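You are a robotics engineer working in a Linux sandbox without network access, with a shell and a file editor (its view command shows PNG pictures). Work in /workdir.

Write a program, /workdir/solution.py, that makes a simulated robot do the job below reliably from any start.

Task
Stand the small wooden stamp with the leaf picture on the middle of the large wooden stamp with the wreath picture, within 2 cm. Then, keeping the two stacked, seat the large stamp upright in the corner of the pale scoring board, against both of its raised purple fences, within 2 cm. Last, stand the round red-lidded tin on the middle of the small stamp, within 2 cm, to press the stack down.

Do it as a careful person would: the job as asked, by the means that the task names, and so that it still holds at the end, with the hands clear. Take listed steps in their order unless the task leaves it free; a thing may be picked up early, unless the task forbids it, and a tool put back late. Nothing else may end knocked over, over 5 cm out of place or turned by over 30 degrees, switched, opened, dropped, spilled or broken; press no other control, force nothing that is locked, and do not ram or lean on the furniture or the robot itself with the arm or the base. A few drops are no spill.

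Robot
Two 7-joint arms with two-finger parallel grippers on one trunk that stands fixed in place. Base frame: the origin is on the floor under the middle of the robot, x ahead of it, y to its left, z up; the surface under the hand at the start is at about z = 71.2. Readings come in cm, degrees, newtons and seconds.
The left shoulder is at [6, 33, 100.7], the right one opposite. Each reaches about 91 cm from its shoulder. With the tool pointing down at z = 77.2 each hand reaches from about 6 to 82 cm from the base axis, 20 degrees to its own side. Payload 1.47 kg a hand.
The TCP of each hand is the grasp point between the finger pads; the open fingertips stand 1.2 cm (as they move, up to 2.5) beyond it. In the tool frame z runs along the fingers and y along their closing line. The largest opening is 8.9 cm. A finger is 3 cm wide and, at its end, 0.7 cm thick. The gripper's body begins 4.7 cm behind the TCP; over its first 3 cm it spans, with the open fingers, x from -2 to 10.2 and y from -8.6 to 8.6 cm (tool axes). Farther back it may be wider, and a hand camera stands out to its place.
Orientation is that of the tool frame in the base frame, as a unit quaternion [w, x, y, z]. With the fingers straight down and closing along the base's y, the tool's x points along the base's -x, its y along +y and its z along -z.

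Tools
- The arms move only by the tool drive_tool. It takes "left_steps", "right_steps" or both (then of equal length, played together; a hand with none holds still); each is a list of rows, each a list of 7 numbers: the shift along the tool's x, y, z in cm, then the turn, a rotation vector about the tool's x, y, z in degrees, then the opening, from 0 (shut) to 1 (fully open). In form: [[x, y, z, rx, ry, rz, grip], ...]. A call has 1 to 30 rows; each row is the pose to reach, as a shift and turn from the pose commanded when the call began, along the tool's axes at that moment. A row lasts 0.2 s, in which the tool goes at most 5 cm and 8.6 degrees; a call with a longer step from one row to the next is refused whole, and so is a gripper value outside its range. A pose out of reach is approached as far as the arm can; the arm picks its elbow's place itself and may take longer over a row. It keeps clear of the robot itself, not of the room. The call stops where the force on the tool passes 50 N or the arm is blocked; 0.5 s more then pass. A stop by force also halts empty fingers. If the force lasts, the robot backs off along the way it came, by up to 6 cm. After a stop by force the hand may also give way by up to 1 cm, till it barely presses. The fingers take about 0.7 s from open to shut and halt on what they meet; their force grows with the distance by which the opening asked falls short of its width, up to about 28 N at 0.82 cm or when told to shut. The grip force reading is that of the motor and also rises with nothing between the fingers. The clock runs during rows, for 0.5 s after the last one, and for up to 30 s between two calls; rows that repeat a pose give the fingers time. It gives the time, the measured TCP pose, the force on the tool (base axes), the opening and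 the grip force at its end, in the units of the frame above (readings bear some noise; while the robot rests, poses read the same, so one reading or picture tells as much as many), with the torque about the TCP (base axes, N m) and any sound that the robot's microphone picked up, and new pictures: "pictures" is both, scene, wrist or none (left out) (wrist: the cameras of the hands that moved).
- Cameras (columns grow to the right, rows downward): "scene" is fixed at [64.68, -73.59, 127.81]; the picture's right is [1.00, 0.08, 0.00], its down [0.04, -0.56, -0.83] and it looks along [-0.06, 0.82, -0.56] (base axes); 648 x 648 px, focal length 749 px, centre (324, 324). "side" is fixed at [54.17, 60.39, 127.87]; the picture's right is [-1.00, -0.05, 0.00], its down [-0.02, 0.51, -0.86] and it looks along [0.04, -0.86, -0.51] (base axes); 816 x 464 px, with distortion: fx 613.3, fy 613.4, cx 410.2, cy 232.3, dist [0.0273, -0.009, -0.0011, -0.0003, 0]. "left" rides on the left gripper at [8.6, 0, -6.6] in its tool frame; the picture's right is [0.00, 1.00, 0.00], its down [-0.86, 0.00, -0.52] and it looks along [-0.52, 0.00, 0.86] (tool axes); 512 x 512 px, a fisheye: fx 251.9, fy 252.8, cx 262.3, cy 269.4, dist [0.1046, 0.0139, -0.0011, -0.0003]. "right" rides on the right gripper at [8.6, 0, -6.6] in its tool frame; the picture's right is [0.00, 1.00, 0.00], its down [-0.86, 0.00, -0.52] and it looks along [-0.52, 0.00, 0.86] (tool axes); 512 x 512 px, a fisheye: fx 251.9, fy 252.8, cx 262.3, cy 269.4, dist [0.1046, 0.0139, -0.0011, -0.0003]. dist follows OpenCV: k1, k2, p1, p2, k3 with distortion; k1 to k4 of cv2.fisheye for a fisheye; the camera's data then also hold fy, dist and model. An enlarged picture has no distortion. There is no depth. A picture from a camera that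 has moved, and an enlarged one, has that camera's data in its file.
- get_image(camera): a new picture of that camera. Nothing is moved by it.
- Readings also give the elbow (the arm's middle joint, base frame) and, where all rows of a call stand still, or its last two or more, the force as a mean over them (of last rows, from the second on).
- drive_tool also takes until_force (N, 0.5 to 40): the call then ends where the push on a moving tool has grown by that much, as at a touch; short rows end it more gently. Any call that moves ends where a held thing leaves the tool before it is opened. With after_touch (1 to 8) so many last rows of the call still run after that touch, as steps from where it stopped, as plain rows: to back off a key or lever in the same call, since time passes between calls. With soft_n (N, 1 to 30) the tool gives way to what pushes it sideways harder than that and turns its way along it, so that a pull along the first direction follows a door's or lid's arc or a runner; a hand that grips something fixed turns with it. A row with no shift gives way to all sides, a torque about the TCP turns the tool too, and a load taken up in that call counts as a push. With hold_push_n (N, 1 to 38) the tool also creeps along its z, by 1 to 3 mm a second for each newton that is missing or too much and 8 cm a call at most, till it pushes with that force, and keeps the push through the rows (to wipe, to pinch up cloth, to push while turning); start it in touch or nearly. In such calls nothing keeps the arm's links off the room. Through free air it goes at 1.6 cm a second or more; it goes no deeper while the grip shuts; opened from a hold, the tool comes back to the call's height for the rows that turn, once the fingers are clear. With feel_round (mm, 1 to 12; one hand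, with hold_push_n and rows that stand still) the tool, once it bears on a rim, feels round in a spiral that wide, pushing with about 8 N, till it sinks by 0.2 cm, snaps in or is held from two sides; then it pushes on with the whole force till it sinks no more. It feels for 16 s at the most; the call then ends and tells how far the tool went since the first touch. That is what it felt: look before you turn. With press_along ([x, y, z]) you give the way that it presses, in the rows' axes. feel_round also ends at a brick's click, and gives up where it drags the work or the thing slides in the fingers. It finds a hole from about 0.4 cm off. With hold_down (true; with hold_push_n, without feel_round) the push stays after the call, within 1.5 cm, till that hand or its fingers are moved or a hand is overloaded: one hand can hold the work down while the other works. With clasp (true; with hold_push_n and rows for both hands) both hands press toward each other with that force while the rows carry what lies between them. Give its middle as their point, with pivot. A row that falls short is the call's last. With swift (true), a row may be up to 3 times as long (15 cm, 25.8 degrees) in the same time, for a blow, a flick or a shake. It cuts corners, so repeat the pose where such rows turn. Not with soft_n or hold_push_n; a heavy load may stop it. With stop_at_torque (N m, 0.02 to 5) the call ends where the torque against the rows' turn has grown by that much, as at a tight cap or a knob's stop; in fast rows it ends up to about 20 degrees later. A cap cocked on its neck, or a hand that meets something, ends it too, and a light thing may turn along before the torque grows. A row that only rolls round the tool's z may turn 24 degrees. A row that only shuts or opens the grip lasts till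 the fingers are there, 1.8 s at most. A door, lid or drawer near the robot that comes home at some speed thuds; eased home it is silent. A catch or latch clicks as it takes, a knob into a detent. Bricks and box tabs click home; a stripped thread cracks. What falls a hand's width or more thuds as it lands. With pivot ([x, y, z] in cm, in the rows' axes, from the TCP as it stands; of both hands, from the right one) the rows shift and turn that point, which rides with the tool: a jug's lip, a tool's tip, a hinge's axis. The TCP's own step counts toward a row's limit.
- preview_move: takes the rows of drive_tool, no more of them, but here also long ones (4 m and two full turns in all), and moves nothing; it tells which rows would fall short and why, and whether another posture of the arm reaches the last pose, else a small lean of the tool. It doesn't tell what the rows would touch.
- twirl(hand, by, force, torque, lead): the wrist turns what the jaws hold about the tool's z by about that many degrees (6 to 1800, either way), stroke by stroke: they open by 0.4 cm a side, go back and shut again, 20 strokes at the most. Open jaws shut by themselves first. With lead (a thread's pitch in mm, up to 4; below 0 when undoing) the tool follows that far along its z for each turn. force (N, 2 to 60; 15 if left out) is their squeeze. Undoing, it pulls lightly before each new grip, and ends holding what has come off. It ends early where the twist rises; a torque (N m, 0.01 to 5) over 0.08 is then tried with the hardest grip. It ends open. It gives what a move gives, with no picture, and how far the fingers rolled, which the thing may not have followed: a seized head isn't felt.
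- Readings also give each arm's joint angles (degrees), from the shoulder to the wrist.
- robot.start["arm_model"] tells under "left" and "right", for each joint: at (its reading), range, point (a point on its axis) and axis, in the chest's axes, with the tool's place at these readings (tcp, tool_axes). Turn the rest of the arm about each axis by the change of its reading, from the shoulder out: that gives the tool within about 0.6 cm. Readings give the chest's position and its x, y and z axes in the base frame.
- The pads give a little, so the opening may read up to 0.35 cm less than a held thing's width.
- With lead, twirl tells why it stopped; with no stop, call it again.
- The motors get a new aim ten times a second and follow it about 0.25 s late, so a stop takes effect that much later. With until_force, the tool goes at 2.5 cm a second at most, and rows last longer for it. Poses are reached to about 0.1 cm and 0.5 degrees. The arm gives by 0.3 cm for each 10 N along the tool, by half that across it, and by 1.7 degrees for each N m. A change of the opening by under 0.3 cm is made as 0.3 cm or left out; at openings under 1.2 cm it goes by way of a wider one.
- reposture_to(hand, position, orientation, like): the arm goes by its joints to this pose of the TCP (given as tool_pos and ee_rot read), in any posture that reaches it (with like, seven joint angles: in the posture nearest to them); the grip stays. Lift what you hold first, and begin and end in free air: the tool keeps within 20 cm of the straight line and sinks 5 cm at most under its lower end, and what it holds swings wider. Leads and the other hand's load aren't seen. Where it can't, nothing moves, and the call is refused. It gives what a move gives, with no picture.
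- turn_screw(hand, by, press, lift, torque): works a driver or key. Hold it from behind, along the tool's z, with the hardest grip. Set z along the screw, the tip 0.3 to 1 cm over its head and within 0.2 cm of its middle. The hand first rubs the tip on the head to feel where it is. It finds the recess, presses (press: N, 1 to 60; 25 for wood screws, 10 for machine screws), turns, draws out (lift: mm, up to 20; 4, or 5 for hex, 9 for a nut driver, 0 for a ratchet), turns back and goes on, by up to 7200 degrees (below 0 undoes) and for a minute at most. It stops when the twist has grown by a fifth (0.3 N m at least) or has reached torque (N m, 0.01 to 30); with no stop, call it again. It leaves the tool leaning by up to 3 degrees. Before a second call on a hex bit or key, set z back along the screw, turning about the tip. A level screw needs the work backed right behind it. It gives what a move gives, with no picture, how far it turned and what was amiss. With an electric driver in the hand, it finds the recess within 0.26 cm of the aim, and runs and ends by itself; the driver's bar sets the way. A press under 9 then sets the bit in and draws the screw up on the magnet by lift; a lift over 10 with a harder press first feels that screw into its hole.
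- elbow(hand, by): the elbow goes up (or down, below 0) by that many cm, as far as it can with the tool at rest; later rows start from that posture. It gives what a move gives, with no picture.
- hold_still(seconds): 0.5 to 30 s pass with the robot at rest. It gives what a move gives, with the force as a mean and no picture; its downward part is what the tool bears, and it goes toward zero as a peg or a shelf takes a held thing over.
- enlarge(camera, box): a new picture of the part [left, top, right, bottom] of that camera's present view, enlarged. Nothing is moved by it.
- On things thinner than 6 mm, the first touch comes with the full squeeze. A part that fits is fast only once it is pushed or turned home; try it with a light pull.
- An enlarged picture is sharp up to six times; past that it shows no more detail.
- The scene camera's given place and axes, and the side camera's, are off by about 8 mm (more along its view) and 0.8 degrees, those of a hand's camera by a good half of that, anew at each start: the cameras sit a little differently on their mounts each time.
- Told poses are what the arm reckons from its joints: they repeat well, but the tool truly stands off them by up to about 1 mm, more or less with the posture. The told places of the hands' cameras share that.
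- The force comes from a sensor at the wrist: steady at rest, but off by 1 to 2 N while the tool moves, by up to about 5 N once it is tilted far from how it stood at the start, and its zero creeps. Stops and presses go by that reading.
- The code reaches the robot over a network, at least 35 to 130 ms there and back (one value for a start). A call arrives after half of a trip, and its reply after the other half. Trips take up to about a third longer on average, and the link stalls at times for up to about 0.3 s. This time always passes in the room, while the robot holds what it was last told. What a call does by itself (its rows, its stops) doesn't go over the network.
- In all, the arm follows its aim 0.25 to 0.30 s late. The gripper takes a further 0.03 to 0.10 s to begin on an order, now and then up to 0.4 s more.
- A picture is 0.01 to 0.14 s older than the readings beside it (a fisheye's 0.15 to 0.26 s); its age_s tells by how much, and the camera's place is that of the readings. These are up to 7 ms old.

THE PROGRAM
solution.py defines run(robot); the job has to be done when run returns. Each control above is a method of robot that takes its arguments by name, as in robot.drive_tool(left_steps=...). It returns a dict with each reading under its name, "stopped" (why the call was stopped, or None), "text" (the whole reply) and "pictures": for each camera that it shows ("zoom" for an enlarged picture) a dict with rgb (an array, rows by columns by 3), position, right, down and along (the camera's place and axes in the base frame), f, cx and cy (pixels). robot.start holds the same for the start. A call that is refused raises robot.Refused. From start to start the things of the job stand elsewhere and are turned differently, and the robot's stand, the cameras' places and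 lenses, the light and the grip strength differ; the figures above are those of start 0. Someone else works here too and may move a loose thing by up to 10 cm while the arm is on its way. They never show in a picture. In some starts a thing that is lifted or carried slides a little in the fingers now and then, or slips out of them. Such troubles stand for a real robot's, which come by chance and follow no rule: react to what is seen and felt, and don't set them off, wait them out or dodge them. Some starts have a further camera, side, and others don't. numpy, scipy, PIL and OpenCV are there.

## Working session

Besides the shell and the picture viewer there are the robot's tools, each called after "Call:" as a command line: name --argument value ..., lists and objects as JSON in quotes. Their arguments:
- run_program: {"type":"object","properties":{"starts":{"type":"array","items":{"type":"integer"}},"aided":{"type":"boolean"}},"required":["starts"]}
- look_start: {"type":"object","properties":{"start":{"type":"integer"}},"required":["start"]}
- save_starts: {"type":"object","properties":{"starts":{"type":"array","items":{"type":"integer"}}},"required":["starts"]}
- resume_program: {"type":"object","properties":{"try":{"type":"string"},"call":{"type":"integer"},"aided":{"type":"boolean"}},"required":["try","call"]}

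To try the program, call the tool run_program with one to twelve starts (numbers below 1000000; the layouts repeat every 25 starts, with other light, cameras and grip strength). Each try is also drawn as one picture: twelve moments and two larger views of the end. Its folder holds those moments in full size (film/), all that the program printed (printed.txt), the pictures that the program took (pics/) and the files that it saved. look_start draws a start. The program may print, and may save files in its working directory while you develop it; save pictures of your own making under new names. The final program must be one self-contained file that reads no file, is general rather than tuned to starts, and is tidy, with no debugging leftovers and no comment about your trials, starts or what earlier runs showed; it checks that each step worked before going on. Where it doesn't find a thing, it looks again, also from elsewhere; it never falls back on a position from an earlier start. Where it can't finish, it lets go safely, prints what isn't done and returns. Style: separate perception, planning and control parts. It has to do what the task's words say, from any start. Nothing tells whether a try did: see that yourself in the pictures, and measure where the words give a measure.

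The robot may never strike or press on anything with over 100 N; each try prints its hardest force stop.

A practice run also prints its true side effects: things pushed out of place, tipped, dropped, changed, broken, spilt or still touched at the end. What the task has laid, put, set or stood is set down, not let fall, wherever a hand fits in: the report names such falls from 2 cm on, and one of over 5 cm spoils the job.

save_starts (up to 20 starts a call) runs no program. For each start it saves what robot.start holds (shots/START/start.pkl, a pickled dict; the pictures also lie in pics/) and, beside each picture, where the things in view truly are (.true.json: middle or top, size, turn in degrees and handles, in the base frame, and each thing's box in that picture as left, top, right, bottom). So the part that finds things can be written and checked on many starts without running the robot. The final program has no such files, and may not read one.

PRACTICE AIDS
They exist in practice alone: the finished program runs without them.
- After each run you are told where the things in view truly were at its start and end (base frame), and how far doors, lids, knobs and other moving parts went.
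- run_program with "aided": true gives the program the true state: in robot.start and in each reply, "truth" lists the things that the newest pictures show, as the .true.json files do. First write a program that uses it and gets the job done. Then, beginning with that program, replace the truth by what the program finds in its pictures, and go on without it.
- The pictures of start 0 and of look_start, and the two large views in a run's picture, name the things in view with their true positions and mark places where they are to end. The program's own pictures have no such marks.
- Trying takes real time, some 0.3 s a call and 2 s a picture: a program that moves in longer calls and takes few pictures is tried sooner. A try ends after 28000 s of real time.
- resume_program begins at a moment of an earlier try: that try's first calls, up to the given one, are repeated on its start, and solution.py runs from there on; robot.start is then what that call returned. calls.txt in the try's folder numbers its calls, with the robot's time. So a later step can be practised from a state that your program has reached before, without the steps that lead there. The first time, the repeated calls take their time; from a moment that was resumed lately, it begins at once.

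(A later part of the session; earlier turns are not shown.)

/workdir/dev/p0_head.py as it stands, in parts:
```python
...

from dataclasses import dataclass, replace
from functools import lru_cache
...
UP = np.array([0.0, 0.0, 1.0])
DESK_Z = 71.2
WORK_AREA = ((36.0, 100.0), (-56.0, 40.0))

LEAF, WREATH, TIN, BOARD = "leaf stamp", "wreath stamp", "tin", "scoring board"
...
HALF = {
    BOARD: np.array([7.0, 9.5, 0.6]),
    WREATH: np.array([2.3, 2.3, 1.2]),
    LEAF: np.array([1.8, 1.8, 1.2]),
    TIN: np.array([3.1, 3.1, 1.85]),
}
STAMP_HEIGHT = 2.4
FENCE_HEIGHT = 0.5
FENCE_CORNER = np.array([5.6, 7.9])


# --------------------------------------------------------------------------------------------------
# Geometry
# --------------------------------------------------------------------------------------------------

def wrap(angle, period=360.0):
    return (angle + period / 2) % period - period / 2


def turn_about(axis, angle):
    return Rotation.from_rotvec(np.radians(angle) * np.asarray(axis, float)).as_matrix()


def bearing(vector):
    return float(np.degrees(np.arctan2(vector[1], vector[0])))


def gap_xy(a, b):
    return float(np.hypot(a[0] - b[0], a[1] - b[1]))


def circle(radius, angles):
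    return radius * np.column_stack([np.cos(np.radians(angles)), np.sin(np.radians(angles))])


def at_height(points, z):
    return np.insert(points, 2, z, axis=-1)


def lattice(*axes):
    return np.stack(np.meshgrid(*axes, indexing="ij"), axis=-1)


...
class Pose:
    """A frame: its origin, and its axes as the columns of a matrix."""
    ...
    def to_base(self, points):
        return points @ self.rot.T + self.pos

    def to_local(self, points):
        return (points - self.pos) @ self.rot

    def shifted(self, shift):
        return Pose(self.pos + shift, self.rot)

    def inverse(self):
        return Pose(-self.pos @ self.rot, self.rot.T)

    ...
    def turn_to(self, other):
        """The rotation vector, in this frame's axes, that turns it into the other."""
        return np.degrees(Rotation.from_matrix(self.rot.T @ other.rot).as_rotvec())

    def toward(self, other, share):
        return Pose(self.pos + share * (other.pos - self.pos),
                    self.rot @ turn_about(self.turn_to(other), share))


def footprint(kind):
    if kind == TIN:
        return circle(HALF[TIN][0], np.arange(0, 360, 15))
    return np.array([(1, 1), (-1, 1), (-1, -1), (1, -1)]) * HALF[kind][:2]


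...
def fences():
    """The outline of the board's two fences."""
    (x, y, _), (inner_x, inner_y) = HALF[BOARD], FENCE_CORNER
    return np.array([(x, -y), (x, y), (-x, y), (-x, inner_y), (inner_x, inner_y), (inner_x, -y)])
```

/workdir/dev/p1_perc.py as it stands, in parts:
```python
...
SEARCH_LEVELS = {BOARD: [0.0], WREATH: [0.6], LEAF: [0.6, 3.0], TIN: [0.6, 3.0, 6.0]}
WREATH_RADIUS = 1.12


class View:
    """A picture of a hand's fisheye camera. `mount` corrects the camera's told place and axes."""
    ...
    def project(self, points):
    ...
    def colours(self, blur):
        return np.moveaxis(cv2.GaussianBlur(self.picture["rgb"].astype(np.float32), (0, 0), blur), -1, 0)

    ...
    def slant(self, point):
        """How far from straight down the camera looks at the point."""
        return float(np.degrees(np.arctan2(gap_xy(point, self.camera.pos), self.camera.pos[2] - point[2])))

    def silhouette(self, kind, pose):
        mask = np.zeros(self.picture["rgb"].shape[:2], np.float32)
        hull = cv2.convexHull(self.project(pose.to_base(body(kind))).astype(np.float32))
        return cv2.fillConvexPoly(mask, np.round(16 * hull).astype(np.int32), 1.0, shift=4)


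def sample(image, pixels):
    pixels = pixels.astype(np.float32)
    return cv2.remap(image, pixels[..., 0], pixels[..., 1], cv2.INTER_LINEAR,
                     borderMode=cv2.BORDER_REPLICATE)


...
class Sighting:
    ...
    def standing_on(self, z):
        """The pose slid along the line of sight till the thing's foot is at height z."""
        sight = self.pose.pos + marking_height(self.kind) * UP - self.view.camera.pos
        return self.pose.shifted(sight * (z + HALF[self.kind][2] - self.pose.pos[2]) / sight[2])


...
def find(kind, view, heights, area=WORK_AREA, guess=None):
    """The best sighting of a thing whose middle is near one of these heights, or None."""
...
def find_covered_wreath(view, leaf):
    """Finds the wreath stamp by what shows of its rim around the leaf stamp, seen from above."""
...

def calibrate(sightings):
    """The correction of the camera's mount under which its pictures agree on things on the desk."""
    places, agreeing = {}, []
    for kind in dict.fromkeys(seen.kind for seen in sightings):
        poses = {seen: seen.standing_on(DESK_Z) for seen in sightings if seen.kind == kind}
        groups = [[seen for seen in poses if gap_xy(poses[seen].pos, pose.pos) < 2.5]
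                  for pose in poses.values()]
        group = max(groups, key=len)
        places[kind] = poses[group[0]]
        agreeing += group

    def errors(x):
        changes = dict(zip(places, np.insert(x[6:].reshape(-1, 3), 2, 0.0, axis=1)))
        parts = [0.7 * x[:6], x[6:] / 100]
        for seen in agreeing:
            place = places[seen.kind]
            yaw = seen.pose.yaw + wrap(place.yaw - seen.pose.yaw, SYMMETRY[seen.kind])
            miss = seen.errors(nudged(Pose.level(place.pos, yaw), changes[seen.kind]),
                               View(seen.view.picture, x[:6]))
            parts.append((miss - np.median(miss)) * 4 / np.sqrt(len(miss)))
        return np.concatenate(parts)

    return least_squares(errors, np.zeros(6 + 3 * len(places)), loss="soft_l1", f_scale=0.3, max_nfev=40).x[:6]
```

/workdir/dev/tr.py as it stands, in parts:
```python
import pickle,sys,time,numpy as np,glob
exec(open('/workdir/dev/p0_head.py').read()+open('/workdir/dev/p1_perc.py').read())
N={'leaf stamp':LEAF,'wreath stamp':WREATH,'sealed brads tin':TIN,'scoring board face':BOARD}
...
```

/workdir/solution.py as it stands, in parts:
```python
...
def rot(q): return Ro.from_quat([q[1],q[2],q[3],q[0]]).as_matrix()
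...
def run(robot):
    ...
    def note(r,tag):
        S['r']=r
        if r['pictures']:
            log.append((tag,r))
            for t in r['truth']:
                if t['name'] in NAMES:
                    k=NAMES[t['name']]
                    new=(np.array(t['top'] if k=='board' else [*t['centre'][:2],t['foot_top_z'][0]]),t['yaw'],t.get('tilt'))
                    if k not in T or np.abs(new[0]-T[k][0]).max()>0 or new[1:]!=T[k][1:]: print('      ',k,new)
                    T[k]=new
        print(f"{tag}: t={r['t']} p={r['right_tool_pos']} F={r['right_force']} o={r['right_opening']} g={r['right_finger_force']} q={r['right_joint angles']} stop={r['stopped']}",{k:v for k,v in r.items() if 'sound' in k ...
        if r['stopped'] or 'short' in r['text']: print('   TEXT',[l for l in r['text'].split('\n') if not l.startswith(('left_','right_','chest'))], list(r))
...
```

```bash
cd /workdir/dev; python - <<'EOF'
s=open('p1_perc.py').read()
s=s.replace('''def calibrate(sightings):
    """The correction of the camera's mount under which its pictures agree on things on the desk."""''','''def calibrate(sightings, feet):
    """The correction of the camera's mount under which its pictures agree on where things stand."""''')
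s=s.replace("poses = {seen: seen.standing_on(DESK_Z) for","poses = {seen: seen.standing_on(feet[kind]) for")
s+='''

def map_clutter(views, things):
    """How high other things stand: the space through which no picture shows the bare desk."""
    levels = DESK_Z + np.arange(0.5, 9.0)
    on_desk, on_other = np.zeros((2, len(levels), *DESK_GRID.shape[:2]))
    for view in views:
        red, green, blue = view.colours(1.5) + 4
        hue = np.log(np.stack([red / green, blue / green], axis=-1))
        open_view = np.zeros(green.shape, np.float32)
        cv2.circle(open_view, (len(green) // 2,) * 2, int(0.58 * len(green)), 1.0, -1)
        open_view[int(0.58 * len(green)):] = 0
        for kind, pose in things.items():
            open_view[cv2.dilate(view.silhouette(kind, pose), np.ones((11, 11))) > 0] = 0
        pixels = [view.project(at_height(DESK_GRID, z)) for z in levels]
        clear = np.array([(sample(open_view, p) > 0.99) & view.shows(p) for p in pixels])
        desk_hue = np.median(sample(hue, pixels[0])[clear[0]], axis=0)
        other = np.array([np.linalg.norm(sample(hue, p) - desk_hue, axis=-1) > 0.2 for p in pixels])
        on_desk += clear & ~other
        on_other += clear & other
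    solid = (on_other > 0) & (on_desk == 0)
    patches, count = ndimage.label(ndimage.binary_opening(solid[0], np.ones((3, 3))))
    heights = np.zeros(patches.shape)
    for patch in (patches == k + 1 for k in range(count)):
        heights[patch] = np.cumprod(solid[:, patch].mean(axis=1) > 0.7).sum()
    return heights


class World:
    """Where the things of the job were last seen, and which of them have to be looked for."""

    def __init__(self):
        self.poses = {}
        self.unsure = set(HALF)
        self.clutter = np.zeros(DESK_GRID.shape[:2])

    def foot(self, kind):
        return self.poses[kind].pos[2] - HALF[kind][2] if kind in self.poses else DESK_Z

    def floor_under(self, point):
        board = self.poses.get(BOARD)
        on_board = board and (np.abs(board.to_local(point)) < HALF[BOARD])[:2].all()
        return DESK_Z + (2 * HALF[BOARD][2] if on_board else 0.0)

    def is_raised(self, kind):
        return kind in self.poses and self.foot(kind) > self.floor_under(self.poses[kind].pos) + 1.7

    def resting_pose(self, seen):
        """Takes the height from the desk, the board and the stamps wherever one of them fits."""
        if seen.kind == BOARD:
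            return seen.pose
        foot, doubt = seen.pose.pos[2] - HALF[seen.kind][2], 0.4 + (seen.distance / 30) ** 2
        known = self.poses.get(seen.kind)
        if (known and seen.distance > 28 and abs(foot - self.foot(seen.kind)) < doubt
                and gap_xy(seen.standing_on(self.foot(seen.kind)).pos, known.pos) < 0.6):
            return known
        levels = self.floor_under(seen.pose.pos) + STAMP_HEIGHT * np.arange(len(SEARCH_LEVELS[seen.kind]))
        level = levels[np.abs(levels - foot).argmin()]
        return seen.standing_on(level) if abs(level - foot) < doubt or foot < level == levels[0] else seen.pose

    def update(self, view, carried=()):
        """Takes in a picture and returns the things it shows. Carried ones are sought in the hand."""
        seen = set()
        for kind, half in HALF.items():
            known = self.poses.get(kind)
            if kind in carried:
                sighting = find(kind, view, [known.pos[2]], known.pos[:2, None] + [-1, 1], known)
            else:
                heights = DESK_Z + half[2] + np.array(SEARCH_LEVELS[kind])
                sighting = find(kind, view, heights, WORK_AREA, known)
            if sighting:
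                self.poses[kind] = sighting.pose if kind in carried else self.resting_pose(sighting)
                seen.add(kind)
        if LEAF in seen and WREATH not in seen and not carried and self.is_raised(LEAF):
            leaf = self.poses[LEAF]
            if view.slant(leaf.pos) < 12 and view.camera.pos[2] > leaf.pos[2] + 18:
                wreath, score = find_covered_wreath(view, leaf)
                if score > 0.55:
                    self.poses[WREATH] = wreath
                    seen.add(WREATH)
        self.unsure -= seen
        return seen


'''
s=s.replace('''WREATH_RADIUS = 1.12
''','''WREATH_RADIUS = 1.12
CELL = 0.5
DESK_GRID = lattice(*(np.arange(low, high, CELL) for low, high in WORK_AREA))
''')
open('p1_perc.py','w').write(s)
s=open('p0_head.py').read()
s=s.replace("WORK_AREA = ((36.0, 100.0), (-56.0, 40.0))","WORK_AREA = ((39.0, 100.0), (-56.0, 40.0))")
open('p0_head.py','w').write(s)
EOF
cat > p2_plan.py <<'EOF'
# --------------------------------------------------------------------------------------------------
# Planning
# --------------------------------------------------------------------------------------------------

STEPS = {
    LEAF: "stand the leaf stamp on the wreath stamp",
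    WREATH: "seat the stack in the corner of the scoring board",
    TIN: "stand the tin on the leaf stamp",
}
SUPPORT = {LEAF: WREATH, WREATH: BOARD, TIN: LEAF}
TOLERANCE = {LEAF: 1.2, WREATH: 0.9, TIN: 1.2}

SIDES = {"right": -1.0, "left": 1.0}
CAMERA = np.array([8.6, 0.0, -6.6])
FULL_OPENING = 8.87
FINGER_ROOM = 0.9       # beside a thing, for each open finger
FINGER_GAP = 0.75       # between the fingertips and what the thing stands on; it clears the fences


def goal_of(world, kind):
    below = SUPPORT[kind]
    offset = FENCE_CORNER - HALF[WREATH][:2] if kind == WREATH else np.zeros(2)
    return world.poses[below] @ Pose.level([*offset, HALF[below][2] + HALF[kind][2]], 0.0)


def in_place(world, kind):
    if not {kind, SUPPORT[kind]} <= set(world.poses):
        return False
    pos, goal = world.poses[kind].pos, goal_of(world, kind).pos
    return gap_xy(pos, goal) < TOLERANCE[kind] and abs(pos[2] - goal[2]) < 0.9


def steps_left(world):
    return [kind for kind in STEPS if not in_place(world, kind)]


def missing(world):
    """The things to look for. Stamps under the tin can't be seen while it stands there."""
    if TIN in world.unsure or not world.is_raised(TIN):
        return world.unsure
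    return world.unsure - {LEAF, WREATH}


def load_of(kind):
    """What is lifted with this thing, from the bottom up."""
    return [WREATH, LEAF] if kind == WREATH else [kind]


def width_of(kind):
    return 2 * HALF[kind][0]


class Relief:
    """How high things stand on the desk, without the given ones."""

    def __init__(self, world, without=()):
        heights = DESK_Z + world.clutter
        for kind, pose in world.poses.items():
            if kind in without:
                continue
            parts = [(footprint(kind), 0.0)] + ([(fences(), FENCE_HEIGHT)] if kind == BOARD else [])
            for outline, extra in parts:
                corners = (pose.to_base(at_height(outline, 0.0))[:, :2] - DESK_GRID[0, 0]) / CELL
                covered = cv2.fillPoly(np.zeros(heights.shape, np.uint8),
                                       [np.round(16 * corners[:, ::-1]).astype(np.int32)], 1, shift=4)
                heights = np.maximum(heights, covered * (pose.pos[2] + HALF[kind][2] + extra))
        self.heights = {berth: ndimage.maximum_filter(heights, size=2 * berth + 1) for berth in (0, 2)}

    def headroom(self, points, wide=True):
        """How far the points keep above what is under them or, with `wide`, within a cm of that."""
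        cells = np.round((points[:, :2] - DESK_GRID[0, 0]) / CELL).astype(int)
        i, j = np.clip(cells, 0, np.array(DESK_GRID.shape[:2]) - 1).T
        return float((points[:, 2] - self.heights[2 if wide else 0][i, j]).min())


def tool_axes(heading, tilt):
    """The hand leaning by `tilt` from straight down, fingertips toward `heading`, camera on top."""
    return turn_about(UP, heading) @ turn_about([0, 1, 0], -tilt) @ np.diag([1.0, -1.0, -1.0])


def shoulder(side):
    return np.array([6.0, 33.0 * SIDES[side], 100.7])


def reach_to_spare(side, tool):
    """How much farther the arm could stretch; its last wrist joint is offset by 7.6 cm."""
    axis = tool.rot[:, 2]
    wrist = tool.pos - 24.7 * axis - shoulder(side)
    return 64.55 - np.hypot(wrist @ axis, np.linalg.norm(np.cross(wrist, axis)) - 7.6)


def fingertip(opening):
    """How far the fingertips stand beyond the TCP; they swing forward as they shut."""
    return np.sqrt(5.5 ** 2 - (3.55 - (FULL_OPENING - opening) / 2) ** 2) - 3.0


@lru_cache
def hand_shape(opening):
    """Points that fill the fingers, their links, the palm and the box under it, in the tool frame."""
    tip, inner = fingertip(opening), opening / 2
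    halves = [((-1.5, 1.5), (inner, inner + 1.0), (tip - 3.6, tip)),
              ((-2.0, 2.0), (inner, inner + 4.2), (-7.7, tip - 3.6)),
              ((-2.0, 2.0), (0.0, 6.0), (-7.7, -4.7)),
              ((-4.2, 0.0), (0.0, 4.5), (-18.0, -7.7)),
              ((-5.8, -4.2), (0.0, 2.0), (-12.3, -8.3))]
    half = np.vstack([lattice(*(np.linspace(a, b, int(b - a) + 2) for a, b in box)).reshape(-1, 3)
                      for box in halves])
    return np.vstack([half, half * [1, -1, 1]])


@dataclass(frozen=True, eq=False)
class Grip:
    """A way to hold a level thing; `hold` is the place of its middle in the tool frame."""

    kind: str
    side: str
    tilt: float
    hold: np.ndarray

    @staticmethod
    def centred(kind, side, tilt):
        """The fingers reach down as far as they may, and the part of the pads that bears is centred."""
        axes, tip = tool_axes(0.0, tilt), fingertip(width_of(kind))
        pad = lattice(np.linspace(-1.5, 1.5, 13), [0.0], tip - np.linspace(0, 3.6, 15)).reshape(-1, 3) @ axes.T
        middle = pad[:, 2].min() - FINGER_GAP + HALF[kind][2]
        ahead = pad[pad[:, 2] < middle + HALF[kind][2], 0].mean()
        return Grip(kind, side, tilt, np.array([ahead, 0.0, middle]) @ axes)

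    def tool_pose(self, thing, heading):
        """The tool that holds the thing at this pose; for a stamp, the heading is squared to it."""
        if self.kind != TIN:
            heading += wrap(thing.yaw - heading, 90)
        axes = tool_axes(heading, self.tilt)
        return Pose(thing.pos - axes @ self.hold, axes)

    def shape(self):
        """Points of the hand and of its load's underside, in the tool frame."""
        sole = np.vstack([np.linspace(corner, np.roll(footprint(self.kind), 1, axis=0)[k], 5) * share
                          for k, corner in enumerate(footprint(self.kind)) for share in (0.5, 1.0)])
        sole = at_height(sole, -HALF[self.kind][2]) @ tool_axes(0.0, self.tilt)
        return np.vstack([hand_shape(width_of(self.kind)), self.hold + sole])

    def best_heading(self, thing, relief):
        """The cost and the heading of the easiest way to hold the thing at this pose."""
        outward = bearing(thing.pos - shoulder(self.side))
        options = []
        for swing in range(-90, 91, 15):
            tool = self.tool_pose(thing, outward + swing)
            spare = reach_to_spare(self.side, tool)
            points = tool.to_base(hand_shape(width_of(self.kind) + 2 * FINGER_ROOM))
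            cost = ((wrap(tool.yaw - outward) / 45) ** 2 + 2 * max(0.0, 2 - spare) + UNFIT * (spare < 0.2)
                    + 30 * max(0.0, -relief.headroom(points, wide=False))
                    + 2 * max(0.0, 0.2 - relief.headroom(points)))
            options.append((cost, tool.yaw))
        return min(options)


UNFIT = 1000.0


def plan_grip(world, kind, side_in_use):
    """The arm, tilt and heading with which to take the thing so that it can be put in its place."""
    relief, options = Relief(world, without=load_of(kind)), []
    for side, tilt in product(SIDES, range(15, 61, 5)):
        grip = Grip.centred(kind, side, tilt)
        cost, heading = grip.best_heading(world.poses[kind], relief)
        cost += grip.best_heading(goal_of(world, kind), relief)[0]
        options.append((cost + 0.02 * abs(tilt - 30) + 15 * (side != side_in_use), grip, heading))
    cost, grip, heading = min(options, key=lambda option: option[0])
    if cost >= UNFIT:
        raise Impasse(f"no arm reaches both the {kind} and its place")
    return grip, heading


def plan_free_spot(world, grip):
    """The nearest bare part of the desk on which the held thing can stand, and the heading for it."""
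    thing, relief = world.poses[grip.kind], Relief(world, without=load_of(grip.kind))
    surround = np.vstack([circle(radius, np.arange(0, 360, 20)) for radius in (1.5, 3.0, 4.5)])
    for spot in sorted(DESK_GRID[12:-12:4, 12:-12:4].reshape(-1, 2), key=lambda xy: gap_xy(xy, thing.pos)):
        if relief.headroom(at_height(spot + surround, DESK_Z)) > -0.1:
            pose = Pose.level([*spot, DESK_Z + HALF[grip.kind][2]], bearing(spot - shoulder(grip.side)[:2]))
            cost, heading = grip.best_heading(pose, relief)
            if cost < 4:
                return pose, heading
    raise Impasse("there is no free spot on the desk")


def plan_route(start, end, shape, relief, margin):
    """Poses from start to end, raised where the shape would not clear things by the margin."""
    count = int(max(np.linalg.norm(end.pos - start.pos), np.linalg.norm(start.turn_to(end)) / 5)) + 2
    line = [start.toward(end, share) for share in np.linspace(0, 1, count)]
    least = ndimage.maximum_filter1d([pose.pos[2] + margin - relief.headroom(pose.to_base(shape))
                                      for pose in line], 3, mode="nearest")
    heights = np.maximum(least, [pose.pos[2] for pose in line])
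    heights = np.minimum(np.maximum.accumulate(heights), np.maximum.accumulate(heights[::-1])[::-1])
    return [pose.shifted((z - pose.pos[2]) * UP) for pose, z in zip(line, heights)]


def viewpoint(side, spot):
    """The hand with its camera over the spot, or as near to that as it reaches."""
    heading = bearing(spot - shoulder(side))
    for back, tilt in product(range(0, 60, 3), (30, 40, 50, 60)):
        axes = tool_axes(heading, tilt)
        tool = Pose(spot + turn_about(UP, heading) @ [-back, 0.0, 20.0] - axes @ CAMERA, axes)
        if reach_to_spare(side, tool) > 1:
            break
    return tool


def survey_poses(side):
    """Views over the desk from several heights and sides."""
    views = [(54, 28, 92, 0, 30), (70, 18, 90, 10, 35), (60, 6, 84, 0, 50), (54, -8, 90, -30, 35)]
    return [Pose(np.array([x, SIDES[side] * y, z]), tool_axes(SIDES[side] * heading, tilt))
            for x, y, z, heading, tilt in views]


EOF
cat > p3_ctrl.py <<'EOF'
# --------------------------------------------------------------------------------------------------
# Control
# --------------------------------------------------------------------------------------------------

FREE_PACE, CARRY_PACE, TOUCH_PACE = 3.0, 1.2, 0.12      # cm a row
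FREE_MARGIN, CARRY_MARGIN = 4.5, 1.6
STILL = 0.7             # a thing that shifts by more than this between two looks has been moved
ATTEMPTS = 16


class Hand:
    """One arm with its gripper and camera."""

    def __init__(self, robot, side):
        self.robot, self.side = robot, side
        self.opening = FULL_OPENING
        self.mount = None
        self._read(robot.start)

    def _read(self, reply):
        self.reading = {key[len(self.side) + 1:]: value for key, value in reply.items()
                        if key.startswith(self.side + "_")}
        self.pose = Pose(np.array(self.reading["tool_pos"], float),
                         Rotation.from_quat(np.roll(self.reading["ee_rot"], -1)).as_matrix())

    def _drive(self, poses, **options):
        """Plays the poses as rows and returns why the arm stopped, if it did."""
        for first in range(0, len(poses), 30):
            rows = [[*self.pose.to_local(pose.pos), *self.pose.turn_to(pose), self.opening / FULL_OPENING]
                    for pose in poses[first:first + 30]]
            reply = self.robot.drive_tool(**{self.side + "_steps": np.round(rows, 4).tolist()}, **options)
            self._read(reply)
            if reply["stopped"]:
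                return reply["stopped"]
        return None

    def _rows(self, path, pace):
        """The path at an even pace, in cm a row; a degree of turn counts as 0.4 cm."""
        path = [self.pose, *path]
        lengths = [max(np.linalg.norm(b.pos - a.pos), 0.4 * np.linalg.norm(a.turn_to(b)), 1e-6)
                   for a, b in zip(path, path[1:])]
        marks = np.r_[0.0, np.cumsum(lengths)]
        places = np.interp(np.linspace(0, marks[-1], int(marks[-1] / pace) + 2)[1:], marks, range(len(path)))
        legs = np.minimum(places.astype(int), len(lengths) - 1)
        return [path[leg].toward(path[leg + 1], place - leg) for leg, place in zip(legs, places)]

    def move(self, path, pace):
        stopped = self._drive(self._rows(path, pace) + path[-1:])
        if stopped:
            raise Setback(stopped)
        if np.linalg.norm(self.pose.pos - path[-1].pos) > 0.8:
            raise Setback("the arm fell short of its aim")

    def feel(self, target, pace=TOUCH_PACE, force=3.0):
        """Moves toward the target and tells whether the hand or its load met something."""
        stopped = self._drive(self._rows([target], pace) + [target], until_force=force)
        if stopped and "as much as was asked" not in stopped:
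            raise Setback(stopped)
        return bool(stopped)

    def set_opening(self, opening):
        self.opening = min(opening, FULL_OPENING)
        self._drive([self.pose] * 3)

    def holds(self, width):
        return abs(self.reading["opening"] - width) < 0.6 and self.reading["finger_force"] > 8

    def raise_elbow(self):
        sag = shoulder(self.side)[2] + 8 - self.reading["elbow"][2]
        if sag > 3:
            self._read(self.robot.elbow(hand=self.side, by=round(sag + 5, 1)))

    def picture(self):
        return self.robot.get_image(camera=self.side)["pictures"][self.side]


class Job:
    """Looks, does the first step that is not done, and looks again."""

    def __init__(self, robot):
        self.hands = {side: Hand(robot, side) for side in SIDES}
        self.hand = None
        self.grip = None
        self.world = World()

    def work(self):
        for _ in range(ATTEMPTS):
            try:
                self.use(self.hand.side if self.hand else "right")
                self.review()
                left = steps_left(self.world)
                if not left:
                    return
                self.do_step(TIN if self.world.is_raised(TIN) else left[0])
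            except Setback as setback:
                print(f"Setback: {setback}.")
                self.recover()
        raise Impasse("there were too many setbacks")

    def do_step(self, kind):
        grip, heading = plan_grip(self.world, kind, self.hand.side)
        self.use(grip.side)
        self.hand.raise_elbow()
        self.world.unsure |= set(load_of(kind))
        self.pick_up(grip, heading)
        tool = self.bring_over_goal()
        if kind == WREATH:
            self.seat(tool)
        else:
            self.set_down(tool)
        self.let_go()

    # Looking

    def use(self, side):
        """Parks the other hand, and surveys the desk with this one if it has not done so yet."""
        hand, other = self.hands[side], self.hands[next(name for name in SIDES if name != side)]
        if hand is not self.hand:
            other.move([other.pose.shifted(max(0.0, 94 - other.pose.pos[2]) * UP),
                        Pose(np.array([42.0, 42.0 * SIDES[other.side], 98.0]), other.pose.rot)], FREE_PACE)
            self.hand = hand
        if hand.mount is None:
            self.survey()

    def survey(self):
        """Calibrates the hand's camera, finds the things of the job and maps the rest."""
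        hand, world, pictures = self.hand, self.world, []
        half_turned = Pose(np.array([56.0, 14.0 * SIDES[hand.side], 92.0]), tool_axes(90.0, 0.0))
        for pose in [half_turned] + survey_poses(hand.side):
            hand.move([pose], FREE_PACE)
            pictures.append(hand.picture())
        feet = {kind: world.foot(kind) for kind in HALF}
        sightings = [find(kind, View(picture, np.zeros(6)), [feet[kind] + HALF[kind][2]])
                     for picture in pictures for kind in HALF]
        sightings = sorted(filter(None, sightings), key=lambda seen: seen.distance)
        hand.mount = calibrate(sightings, feet)
        views = [View(picture, hand.mount) for picture in pictures]
        for view in views:
            world.update(view)
        if not world.clutter.any():
            world.clutter = map_clutter(views, world.poses)

    def look(self):
        carried = load_of(self.grip.kind) if self.grip else ()
        return self.world.update(View(self.hand.picture(), self.hand.mount), carried)

    def review(self):
        """Looks down on where missing things were and on what may hide them, then from elsewhere."""
        world, side = self.world, self.hand.side
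        visited, elsewhere = [], survey_poses(side) * 2
        while missing(world):
            tops = [world.poses[kind].pos + HALF[kind][2] * UP
                    for kind in [*sorted(missing(world)), LEAF, TIN] if kind in world.poses]
            tops = [top for top in tops if all(gap_xy(top, spot) > 2 for spot in visited)]
            if not tops and not elsewhere:
                raise Impasse(f"the {' and the '.join(sorted(missing(world)))} can't be found upright")
            visited += tops[:1]
            self.travel(viewpoint(side, tops[0]) if tops else elsewhere.pop(0))
            self.look()

    def confirm(self, kind, must_show):
        """Looks whether the thing still is where it was, and returns by how much it seems off."""
        before = self.world.poses[kind]
        shows = kind in self.look()
        after = self.world.poses[kind]
        turn = 0.0 if kind == TIN else wrap(after.yaw - before.yaw, 90)
        if np.linalg.norm(after.pos - before.pos) > STILL or abs(turn) > 10 or (must_show and not shows):
            raise Setback(f"the {kind} is not where it was")
        return after.pos - before.pos

    # Moving things

    def travel(self, tool):
        if self.grip:
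            relief = Relief(self.world, without=load_of(self.grip.kind))
            self.carry(plan_route(self.hand.pose, tool, self.grip.shape(), relief, CARRY_MARGIN))
        else:
            self.hand.opening = FULL_OPENING
            self.hand.move(plan_route(self.hand.pose, tool, hand_shape(FULL_OPENING), Relief(self.world),
                                      FREE_MARGIN), FREE_PACE)

    def carry(self, path, pace=CARRY_PACE):
        with self.load_following():
            self.hand.move(path, pace)

    @contextmanager
    def load_following(self):
        """Moves the load's known poses along with the hand, and checks that it is still held."""
        before = self.hand.pose
        try:
            yield
        finally:
            for kind in load_of(self.grip.kind):
                thing = self.hand.pose @ before.inverse() @ self.world.poses[kind]
                self.world.poses[kind] = Pose.level(thing.pos, thing.yaw)
        if not self.hand.holds(width_of(self.grip.kind)):
            raise Setback(f"the {self.grip.kind} slipped out")

    def pick_up(self, grip, heading):
        kind, hand, world = grip.kind, self.hand, self.world
        top = load_of(kind)[-1]
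        self.travel(grip.tool_pose(world.poses[kind], heading).shifted(6.0 * UP))
        shift = self.confirm(top, must_show=True)
        if top != kind:
            world.poses[kind] = world.poses[kind].shifted(shift)
        tool = grip.tool_pose(world.poses[kind], heading)
        hand.opening = min(width_of(kind) + 2 * FINGER_ROOM, FULL_OPENING)
        hand.move([tool.shifted((hand.pose.pos[2] - tool.pos[2]) * UP)] * 2, FREE_PACE)
        if hand.feel(tool, pace=0.5, force=5.0):
            raise Setback(f"the fingers met something on their way around the {kind}")
        self.confirm(top, must_show=False)
        hand.set_opening(width_of(kind) - 0.9)
        self.grip = grip
        if not hand.holds(width_of(kind)):
            raise Setback(f"the fingers did not take the {kind}")

    def check_load(self):
        """Looks at the load and its goal, notes how the load sits in the hand, and returns what shows."""
        kind, world = self.grip.kind, self.world
        top = load_of(kind)[-1]
        before = world.poses[top].pos
        seen = self.look()
        if kind == WREATH:
            world.poses[WREATH] = world.poses[WREATH].shifted((world.poses[top].pos - before) * UP)
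            if WREATH in seen or not in_place(world, LEAF):
                raise Setback("the leaf stamp has come off the middle of the wreath stamp")
        self.grip = replace(self.grip, hold=self.hand.pose.to_local(world.poses[kind].pos))
        return seen

    def bring_over_goal(self):
        """Carries the load to just above its goal and returns the tool pose that sets it there."""
        kind, world = self.grip.kind, self.world
        support, stack_at = SUPPORT[kind], world.poses[LEAF].pos
        for _ in range(4):
            goal = goal_of(world, kind)
            cost, heading = self.grip.best_heading(goal, Relief(world, without=load_of(kind)))
            if cost >= UNFIT:
                raise Setback(f"the {support} is out of this grip's reach")
            short_of_goal = self.grip.tool_pose(goal, heading).shifted(turn_about(UP, heading) @ [-8.0, 0, 0])
            self.travel(short_of_goal.shifted((DESK_Z + HALF[kind][2] - goal.pos[2]) * UP))
            if support not in self.check_load():
                world.unsure.add(support)
                raise Setback(f"the {support} is not where it was")
            if gap_xy(goal_of(world, kind).pos, goal.pos) < STILL:
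                goal = goal_of(world, kind)
                if kind == TIN and (steps_left(world) != [TIN] or gap_xy(goal.pos, stack_at) > STILL):
                    break
                self.travel(self.grip.tool_pose(landing_place(kind, goal), heading))
                self.check_load()
                if gap_xy(goal_of(world, kind).pos, goal.pos) < STILL:
                    return self.grip.tool_pose(landing_place(kind, goal), heading)
        world.unsure |= {LEAF, WREATH}
        raise Setback(f"the {support} is not ready for the {kind}")

    def set_down(self, tool):
        """Lowers the load till it stands, which has to be at about the expected height."""
        self.carry([tool.shifted((self.hand.pose.pos[2] - tool.pos[2]) * UP)])
        with self.load_following():
            stands = self.hand.feel(tool.shifted(-0.8 * UP))
        if not stands or self.hand.pose.pos[2] > tool.pos[2] + 1.0:
            self.world.unsure.add(SUPPORT[self.grip.kind])
            raise Setback(f"the {self.grip.kind} did not come to stand at the expected height")

    def seat(self, tool):
        """Sets the stack on the board, eases it off the face and slides it against both fences."""
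        self.set_down(tool)
        eased = self.hand.pose.shifted(0.15 * UP)
        self.carry([eased], TOUCH_PACE)
        with self.load_following():
            self.hand.feel(eased.shifted(self.world.poses[BOARD].rot @ [SLIDE, SLIDE, 0.0]))
        self.set_down(self.hand.pose.shifted(-0.15 * UP))

    def let_go(self):
        """Opens the fingers just enough and lifts them straight up."""
        if self.grip:
            self.world.unsure |= set(load_of(self.grip.kind))
            self.hand.set_opening(max(width_of(self.grip.kind), self.hand.reading["opening"]) + 2 * FINGER_ROOM)
            self.grip = None
        if self.hand.pose.pos[2] < DESK_Z + 13:
            self.hand.move([self.hand.pose.shifted(6.0 * UP)], CARRY_PACE)

    def recover(self):
        """Frees the hand: what it still holds is set on a free spot, or else right below."""
        if self.grip and self.hand.holds(width_of(self.grip.kind)):
            try:
                spot, heading = plan_free_spot(self.world, self.grip)
                self.travel(self.grip.tool_pose(spot, heading))
                self.set_down(self.grip.tool_pose(spot, heading))
            except (Setback, Impasse):
                if self.hand.holds(width_of(self.grip.kind)):
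                    self.hand.feel(self.hand.pose.shifted((DESK_Z - self.hand.pose.pos[2]) * UP), pace=0.2)
        self.let_go()


def run(robot):
    job = Job(robot)
    try:
        job.work()
    except Impasse as impasse:
        job.recover()
        print(f"Stopping: {impasse}.")
    undone = steps_left(job.world)
    print("Not done: " + "; ".join(STEPS[kind] for kind in undone) + "." if undone else "All three steps are done.")
EOF
python - <<'EOF'
s=open('p0_head.py').read()
s=s.replace("from dataclasses import","from contextlib import contextmanager\nfrom dataclasses import")
s=s.replace('''FENCE_CORNER = np.array([5.6, 7.9])
''','''FENCE_CORNER = np.array([5.6, 7.9])


class Setback(Exception):
    """A step went wrong in a way that a new look and a new try may mend."""


class Impasse(Exception):
    """The job can't be finished."""
''')
open('p0_head.py','w').write(s)
s=open('p2_plan.py').read()
s=s.replace("UNFIT = 1000.0\n\n\n","").replace("it clears the fences\n","it clears the fences\nFENCE_ROOM = 0.7        # the stack lands this far off both fences\nUNFIT = 1000.0          # the cost of a pose out of reach\n")
s=s.replace('''def in_place(''','''def landing_place(kind, goal):
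    return goal.shifted(goal.rot @ [-FENCE_ROOM, -FENCE_ROOM, 0.0]) if kind == WREATH else goal


def in_place(''')
open('p2_plan.py','w').write(s)
s=open('p3_ctrl.py').read()
s=s.replace("self.hand.feel(eased.shifted(self.world.poses[BOARD].rot @ [SLIDE, SLIDE, 0.0]))","self.hand.feel(eased.shifted(self.world.poses[BOARD].rot @ [1, 1, 0] * (FENCE_ROOM + 0.3)))")
open('p3_ctrl.py','w').write(s)
EOF
cat > hook.py <<'EOF'


# ---- development hook ----
import pickle as _pk, traceback as _tb, sys as _sys
_run = run
_NAMES={'leaf stamp':LEAF,'wreath stamp':WREATH,'sealed brads tin':TIN,'scoring board face':BOARD}
def _truth(r):
    T={}
    for t in r.get('truth') or []:
        k=_NAMES.get(t['name'])
        if k==BOARD: T[k]=(np.array(t['top'])-[0,0,.6],t['yaw']+90,0)
        elif k: T[k]=(np.array(t['centre']),t['yaw'],t.get('tilt',0))
    return T
class _Spy:
    def __init__(s,robot): s.r=robot; s.start=robot.start; s.Refused=robot.Refused; s.log=[]; s.out=open('trace.txt','w'); s.last=robot.start; s.n=0
    def __getattr__(s,name):
        def call(**kw):
            st=[f.name for f in _tb.extract_stack()[:-1]]; st=st[max(i for i,n in enumerate(st) if n=='run')+1:]
            tag='>'.join(n for n in st if n not in('work','_drive','picture','do_step'))
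            try: r=getattr(s.r,name)(**kw)
            except s.Refused as e:
                print('REFUSED',tag,e); raise
            s.n+=1; s.last=r; s.log.append((tag,name,kw,r))
            side='left' if ('left_steps' in kw or kw.get('hand')=='left' or kw.get('camera')=='left') else 'right'
            if name!='get_image': print(f"{s.n} {tag} t={r['t']} {side[0]} p={r[side+'_tool_pos']} o={r[side+'_opening']} g={r[side+'_finger_force']} F={r[side+'_force']} q={[round(x) for x in r[side+'_joint angles']]} el={[round(x) for x in r[side+'_elbow']]} {(r['stopped'] or '')[:90]}",file=s.out,flush=True)
            return r
        return call
def run(robot):
    spy=_Spy(robot); up=World.update
    def update(self,view,carried=()):
        seen=up(self,view,carried)
        r=[x[3] for x in spy.log if x[1]=='get_image' and view.picture in [] or x[1]=='get_image' and any(p is view.picture for p in x[3]['pictures'].values())][-1]
        T=_truth(r); o=[]
        for k in HALF:
            if k in seen or k in carried:
                e=self.poses[k].pos-T[k][0] if k in T else None
                o.append(f"{k[:4]}{'' if k in seen else '?'} {np.round(self.poses[k].pos,1).tolist()}"+(f" e={np.round(e,1).tolist()} y={0 if k==TIN else wrap(self.poses[k].yaw-T[k][1],90):.0f}"+(f" tilt{T[k][2]}" if T[k][2]>2 else '')+(' BAD' if np.abs(e).max()>.6 else '') if e is not None else ''))
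        print(f"   look {spy.n} {spy.log[-1][0]}: "+' | '.join(o),file=spy.out,flush=True); return seen
    World.update=update
    pg=globals()['plan_grip']
    def plan(world,kind,side):
        g,h=pg(world,kind,side); print(f"   PLAN {kind} {g.side} tilt {g.tilt} heading {h:.0f}",file=spy.out); return g,h
    globals()['plan_grip']=plan
    try: _run(spy)
    finally:
        World.update=up; globals()['plan_grip']=pg
        _pk.dump(spy.log,open('log.pkl','wb')); spy.out.close()
EOF
cat > build.sh <<'EOF'
#!/bin/sh
cd /workdir/dev
cat p0_head.py p1_perc.py p2_plan.py p3_ctrl.py > clean.py
if [ "$1" = clean ]; then cp clean.py ../solution.py; else cat clean.py hook.py $2 > ../solution.py; fi
python -c "exec(open('/workdir/solution.py').read())" && wc -l clean.py
EOF
chmod +x build.sh; ./build.sh
```

```text
1045 clean.py
```

```bash
cd /workdir/dev; wc -l p0_head.py p1_perc.py p2_plan.py p3_ctrl.py hook.py ../solution.py; tail -5 ../solution.py
```

```text
  130 p0_head.py
  393 p1_perc.py
  219 p2_plan.py
  303 p3_ctrl.py
   47 hook.py
 1092 ../solution.py
 2184 total
    globals()['plan_grip']=plan
    try: _run(spy)
    finally:
        World.update=up; globals()['plan_grip']=pg
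        _pk.dump(spy.log,open('log.pkl','wb')); spy.out.close()
```

Call:
run_program --starts '[1,3]' --aided true

```text
start 1: the program ran to its end; ended at 132 s after 64 calls; force stops 0; side effects: none; picture: runs/006_start1/film.png
truly, at the start (base frame, cm): leaf stamp middle [68.3, -2.5, 72.4], turned 162.0 degrees; wreath stamp middle [61.3, -5.4, 72.4], turned -166.0 degrees; scoring board face top [81.4, -10.0, 72.4], turned -90.0 degrees; sealed brads tin middle [50.0, -28.9, 73.0], turned -105.0 degrees; sealed ink pad middle [81.4, 15.0, 72.1], turned -90.0 degrees; thick leather planner middle [68.5, -57.5, 75.4], turned -93.0 degrees; scoring board middle [81.4, -10.0, 72.0], turned -90.0 degrees; thin leather planner middle [67.0, -58.0, 72.5], turned -91.0 degrees
truly, at the end (base frame, cm): leaf stamp middle [85.0, -4.1, 76.1], turned 180.0 degrees; wreath stamp middle [84.9, -4.2, 73.7], turned -180.0 degrees; scoring board face top [81.5, -9.9, 72.4], turned -90.0 degrees; sealed brads tin middle [85.1, -4.0, 79.1], turned -90.0 degrees; scoring board middle [81.5, -9.9, 72.0], turned -90.0 degrees; sealed ink pad middle [81.4, 15.0, 72.1], turned -90.0 degrees
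All three steps are done.

start 3: the program ran to its end; ended at 132 s after 63 calls; force stops 0; side effects: none; picture: runs/006_start3/film.png
truly, at the start (base frame, cm): leaf stamp middle [65.4, 3.2, 72.4], turned 2.0 degrees; wreath stamp middle [60.7, -5.4, 72.4], turned -116.0 degrees; scoring board face top [75.0, -12.7, 72.4], turned -90.0 degrees; sealed brads tin middle [44.5, -14.8, 73.0], turned -79.0 degrees; scoring board middle [75.0, -12.7, 72.0], turned -90.0 degrees; sealed ink pad middle [75.0, 12.3, 72.1], turned -90.0 degrees
truly, at the end (base frame, cm): leaf stamp middle [79.0, -6.8, 76.1], turned -1.0 degrees; wreath stamp middle [78.8, -6.8, 73.7], turned 180.0 degrees; scoring board face top [75.4, -12.4, 72.4], turned -90.0 degrees; sealed brads tin middle [79.0, -6.7, 79.1], turned -85.0 degrees; scoring board middle [75.4, -12.4, 72.0], turned -90.0 degrees; sealed ink pad middle [75.0, 12.3, 72.1], turned -90.0 degrees; middle desk unit top drawer middle [58.4, 40.5, 60.3], slid to 0.0 (shut 0.0, open 31.3)
truly, parts that move: middle desk unit top drawer slides from 0 (shut) to 313 (open) mm: 0 at the start, 0 to 0 on the way, 0 at the end
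All three steps are done.
```

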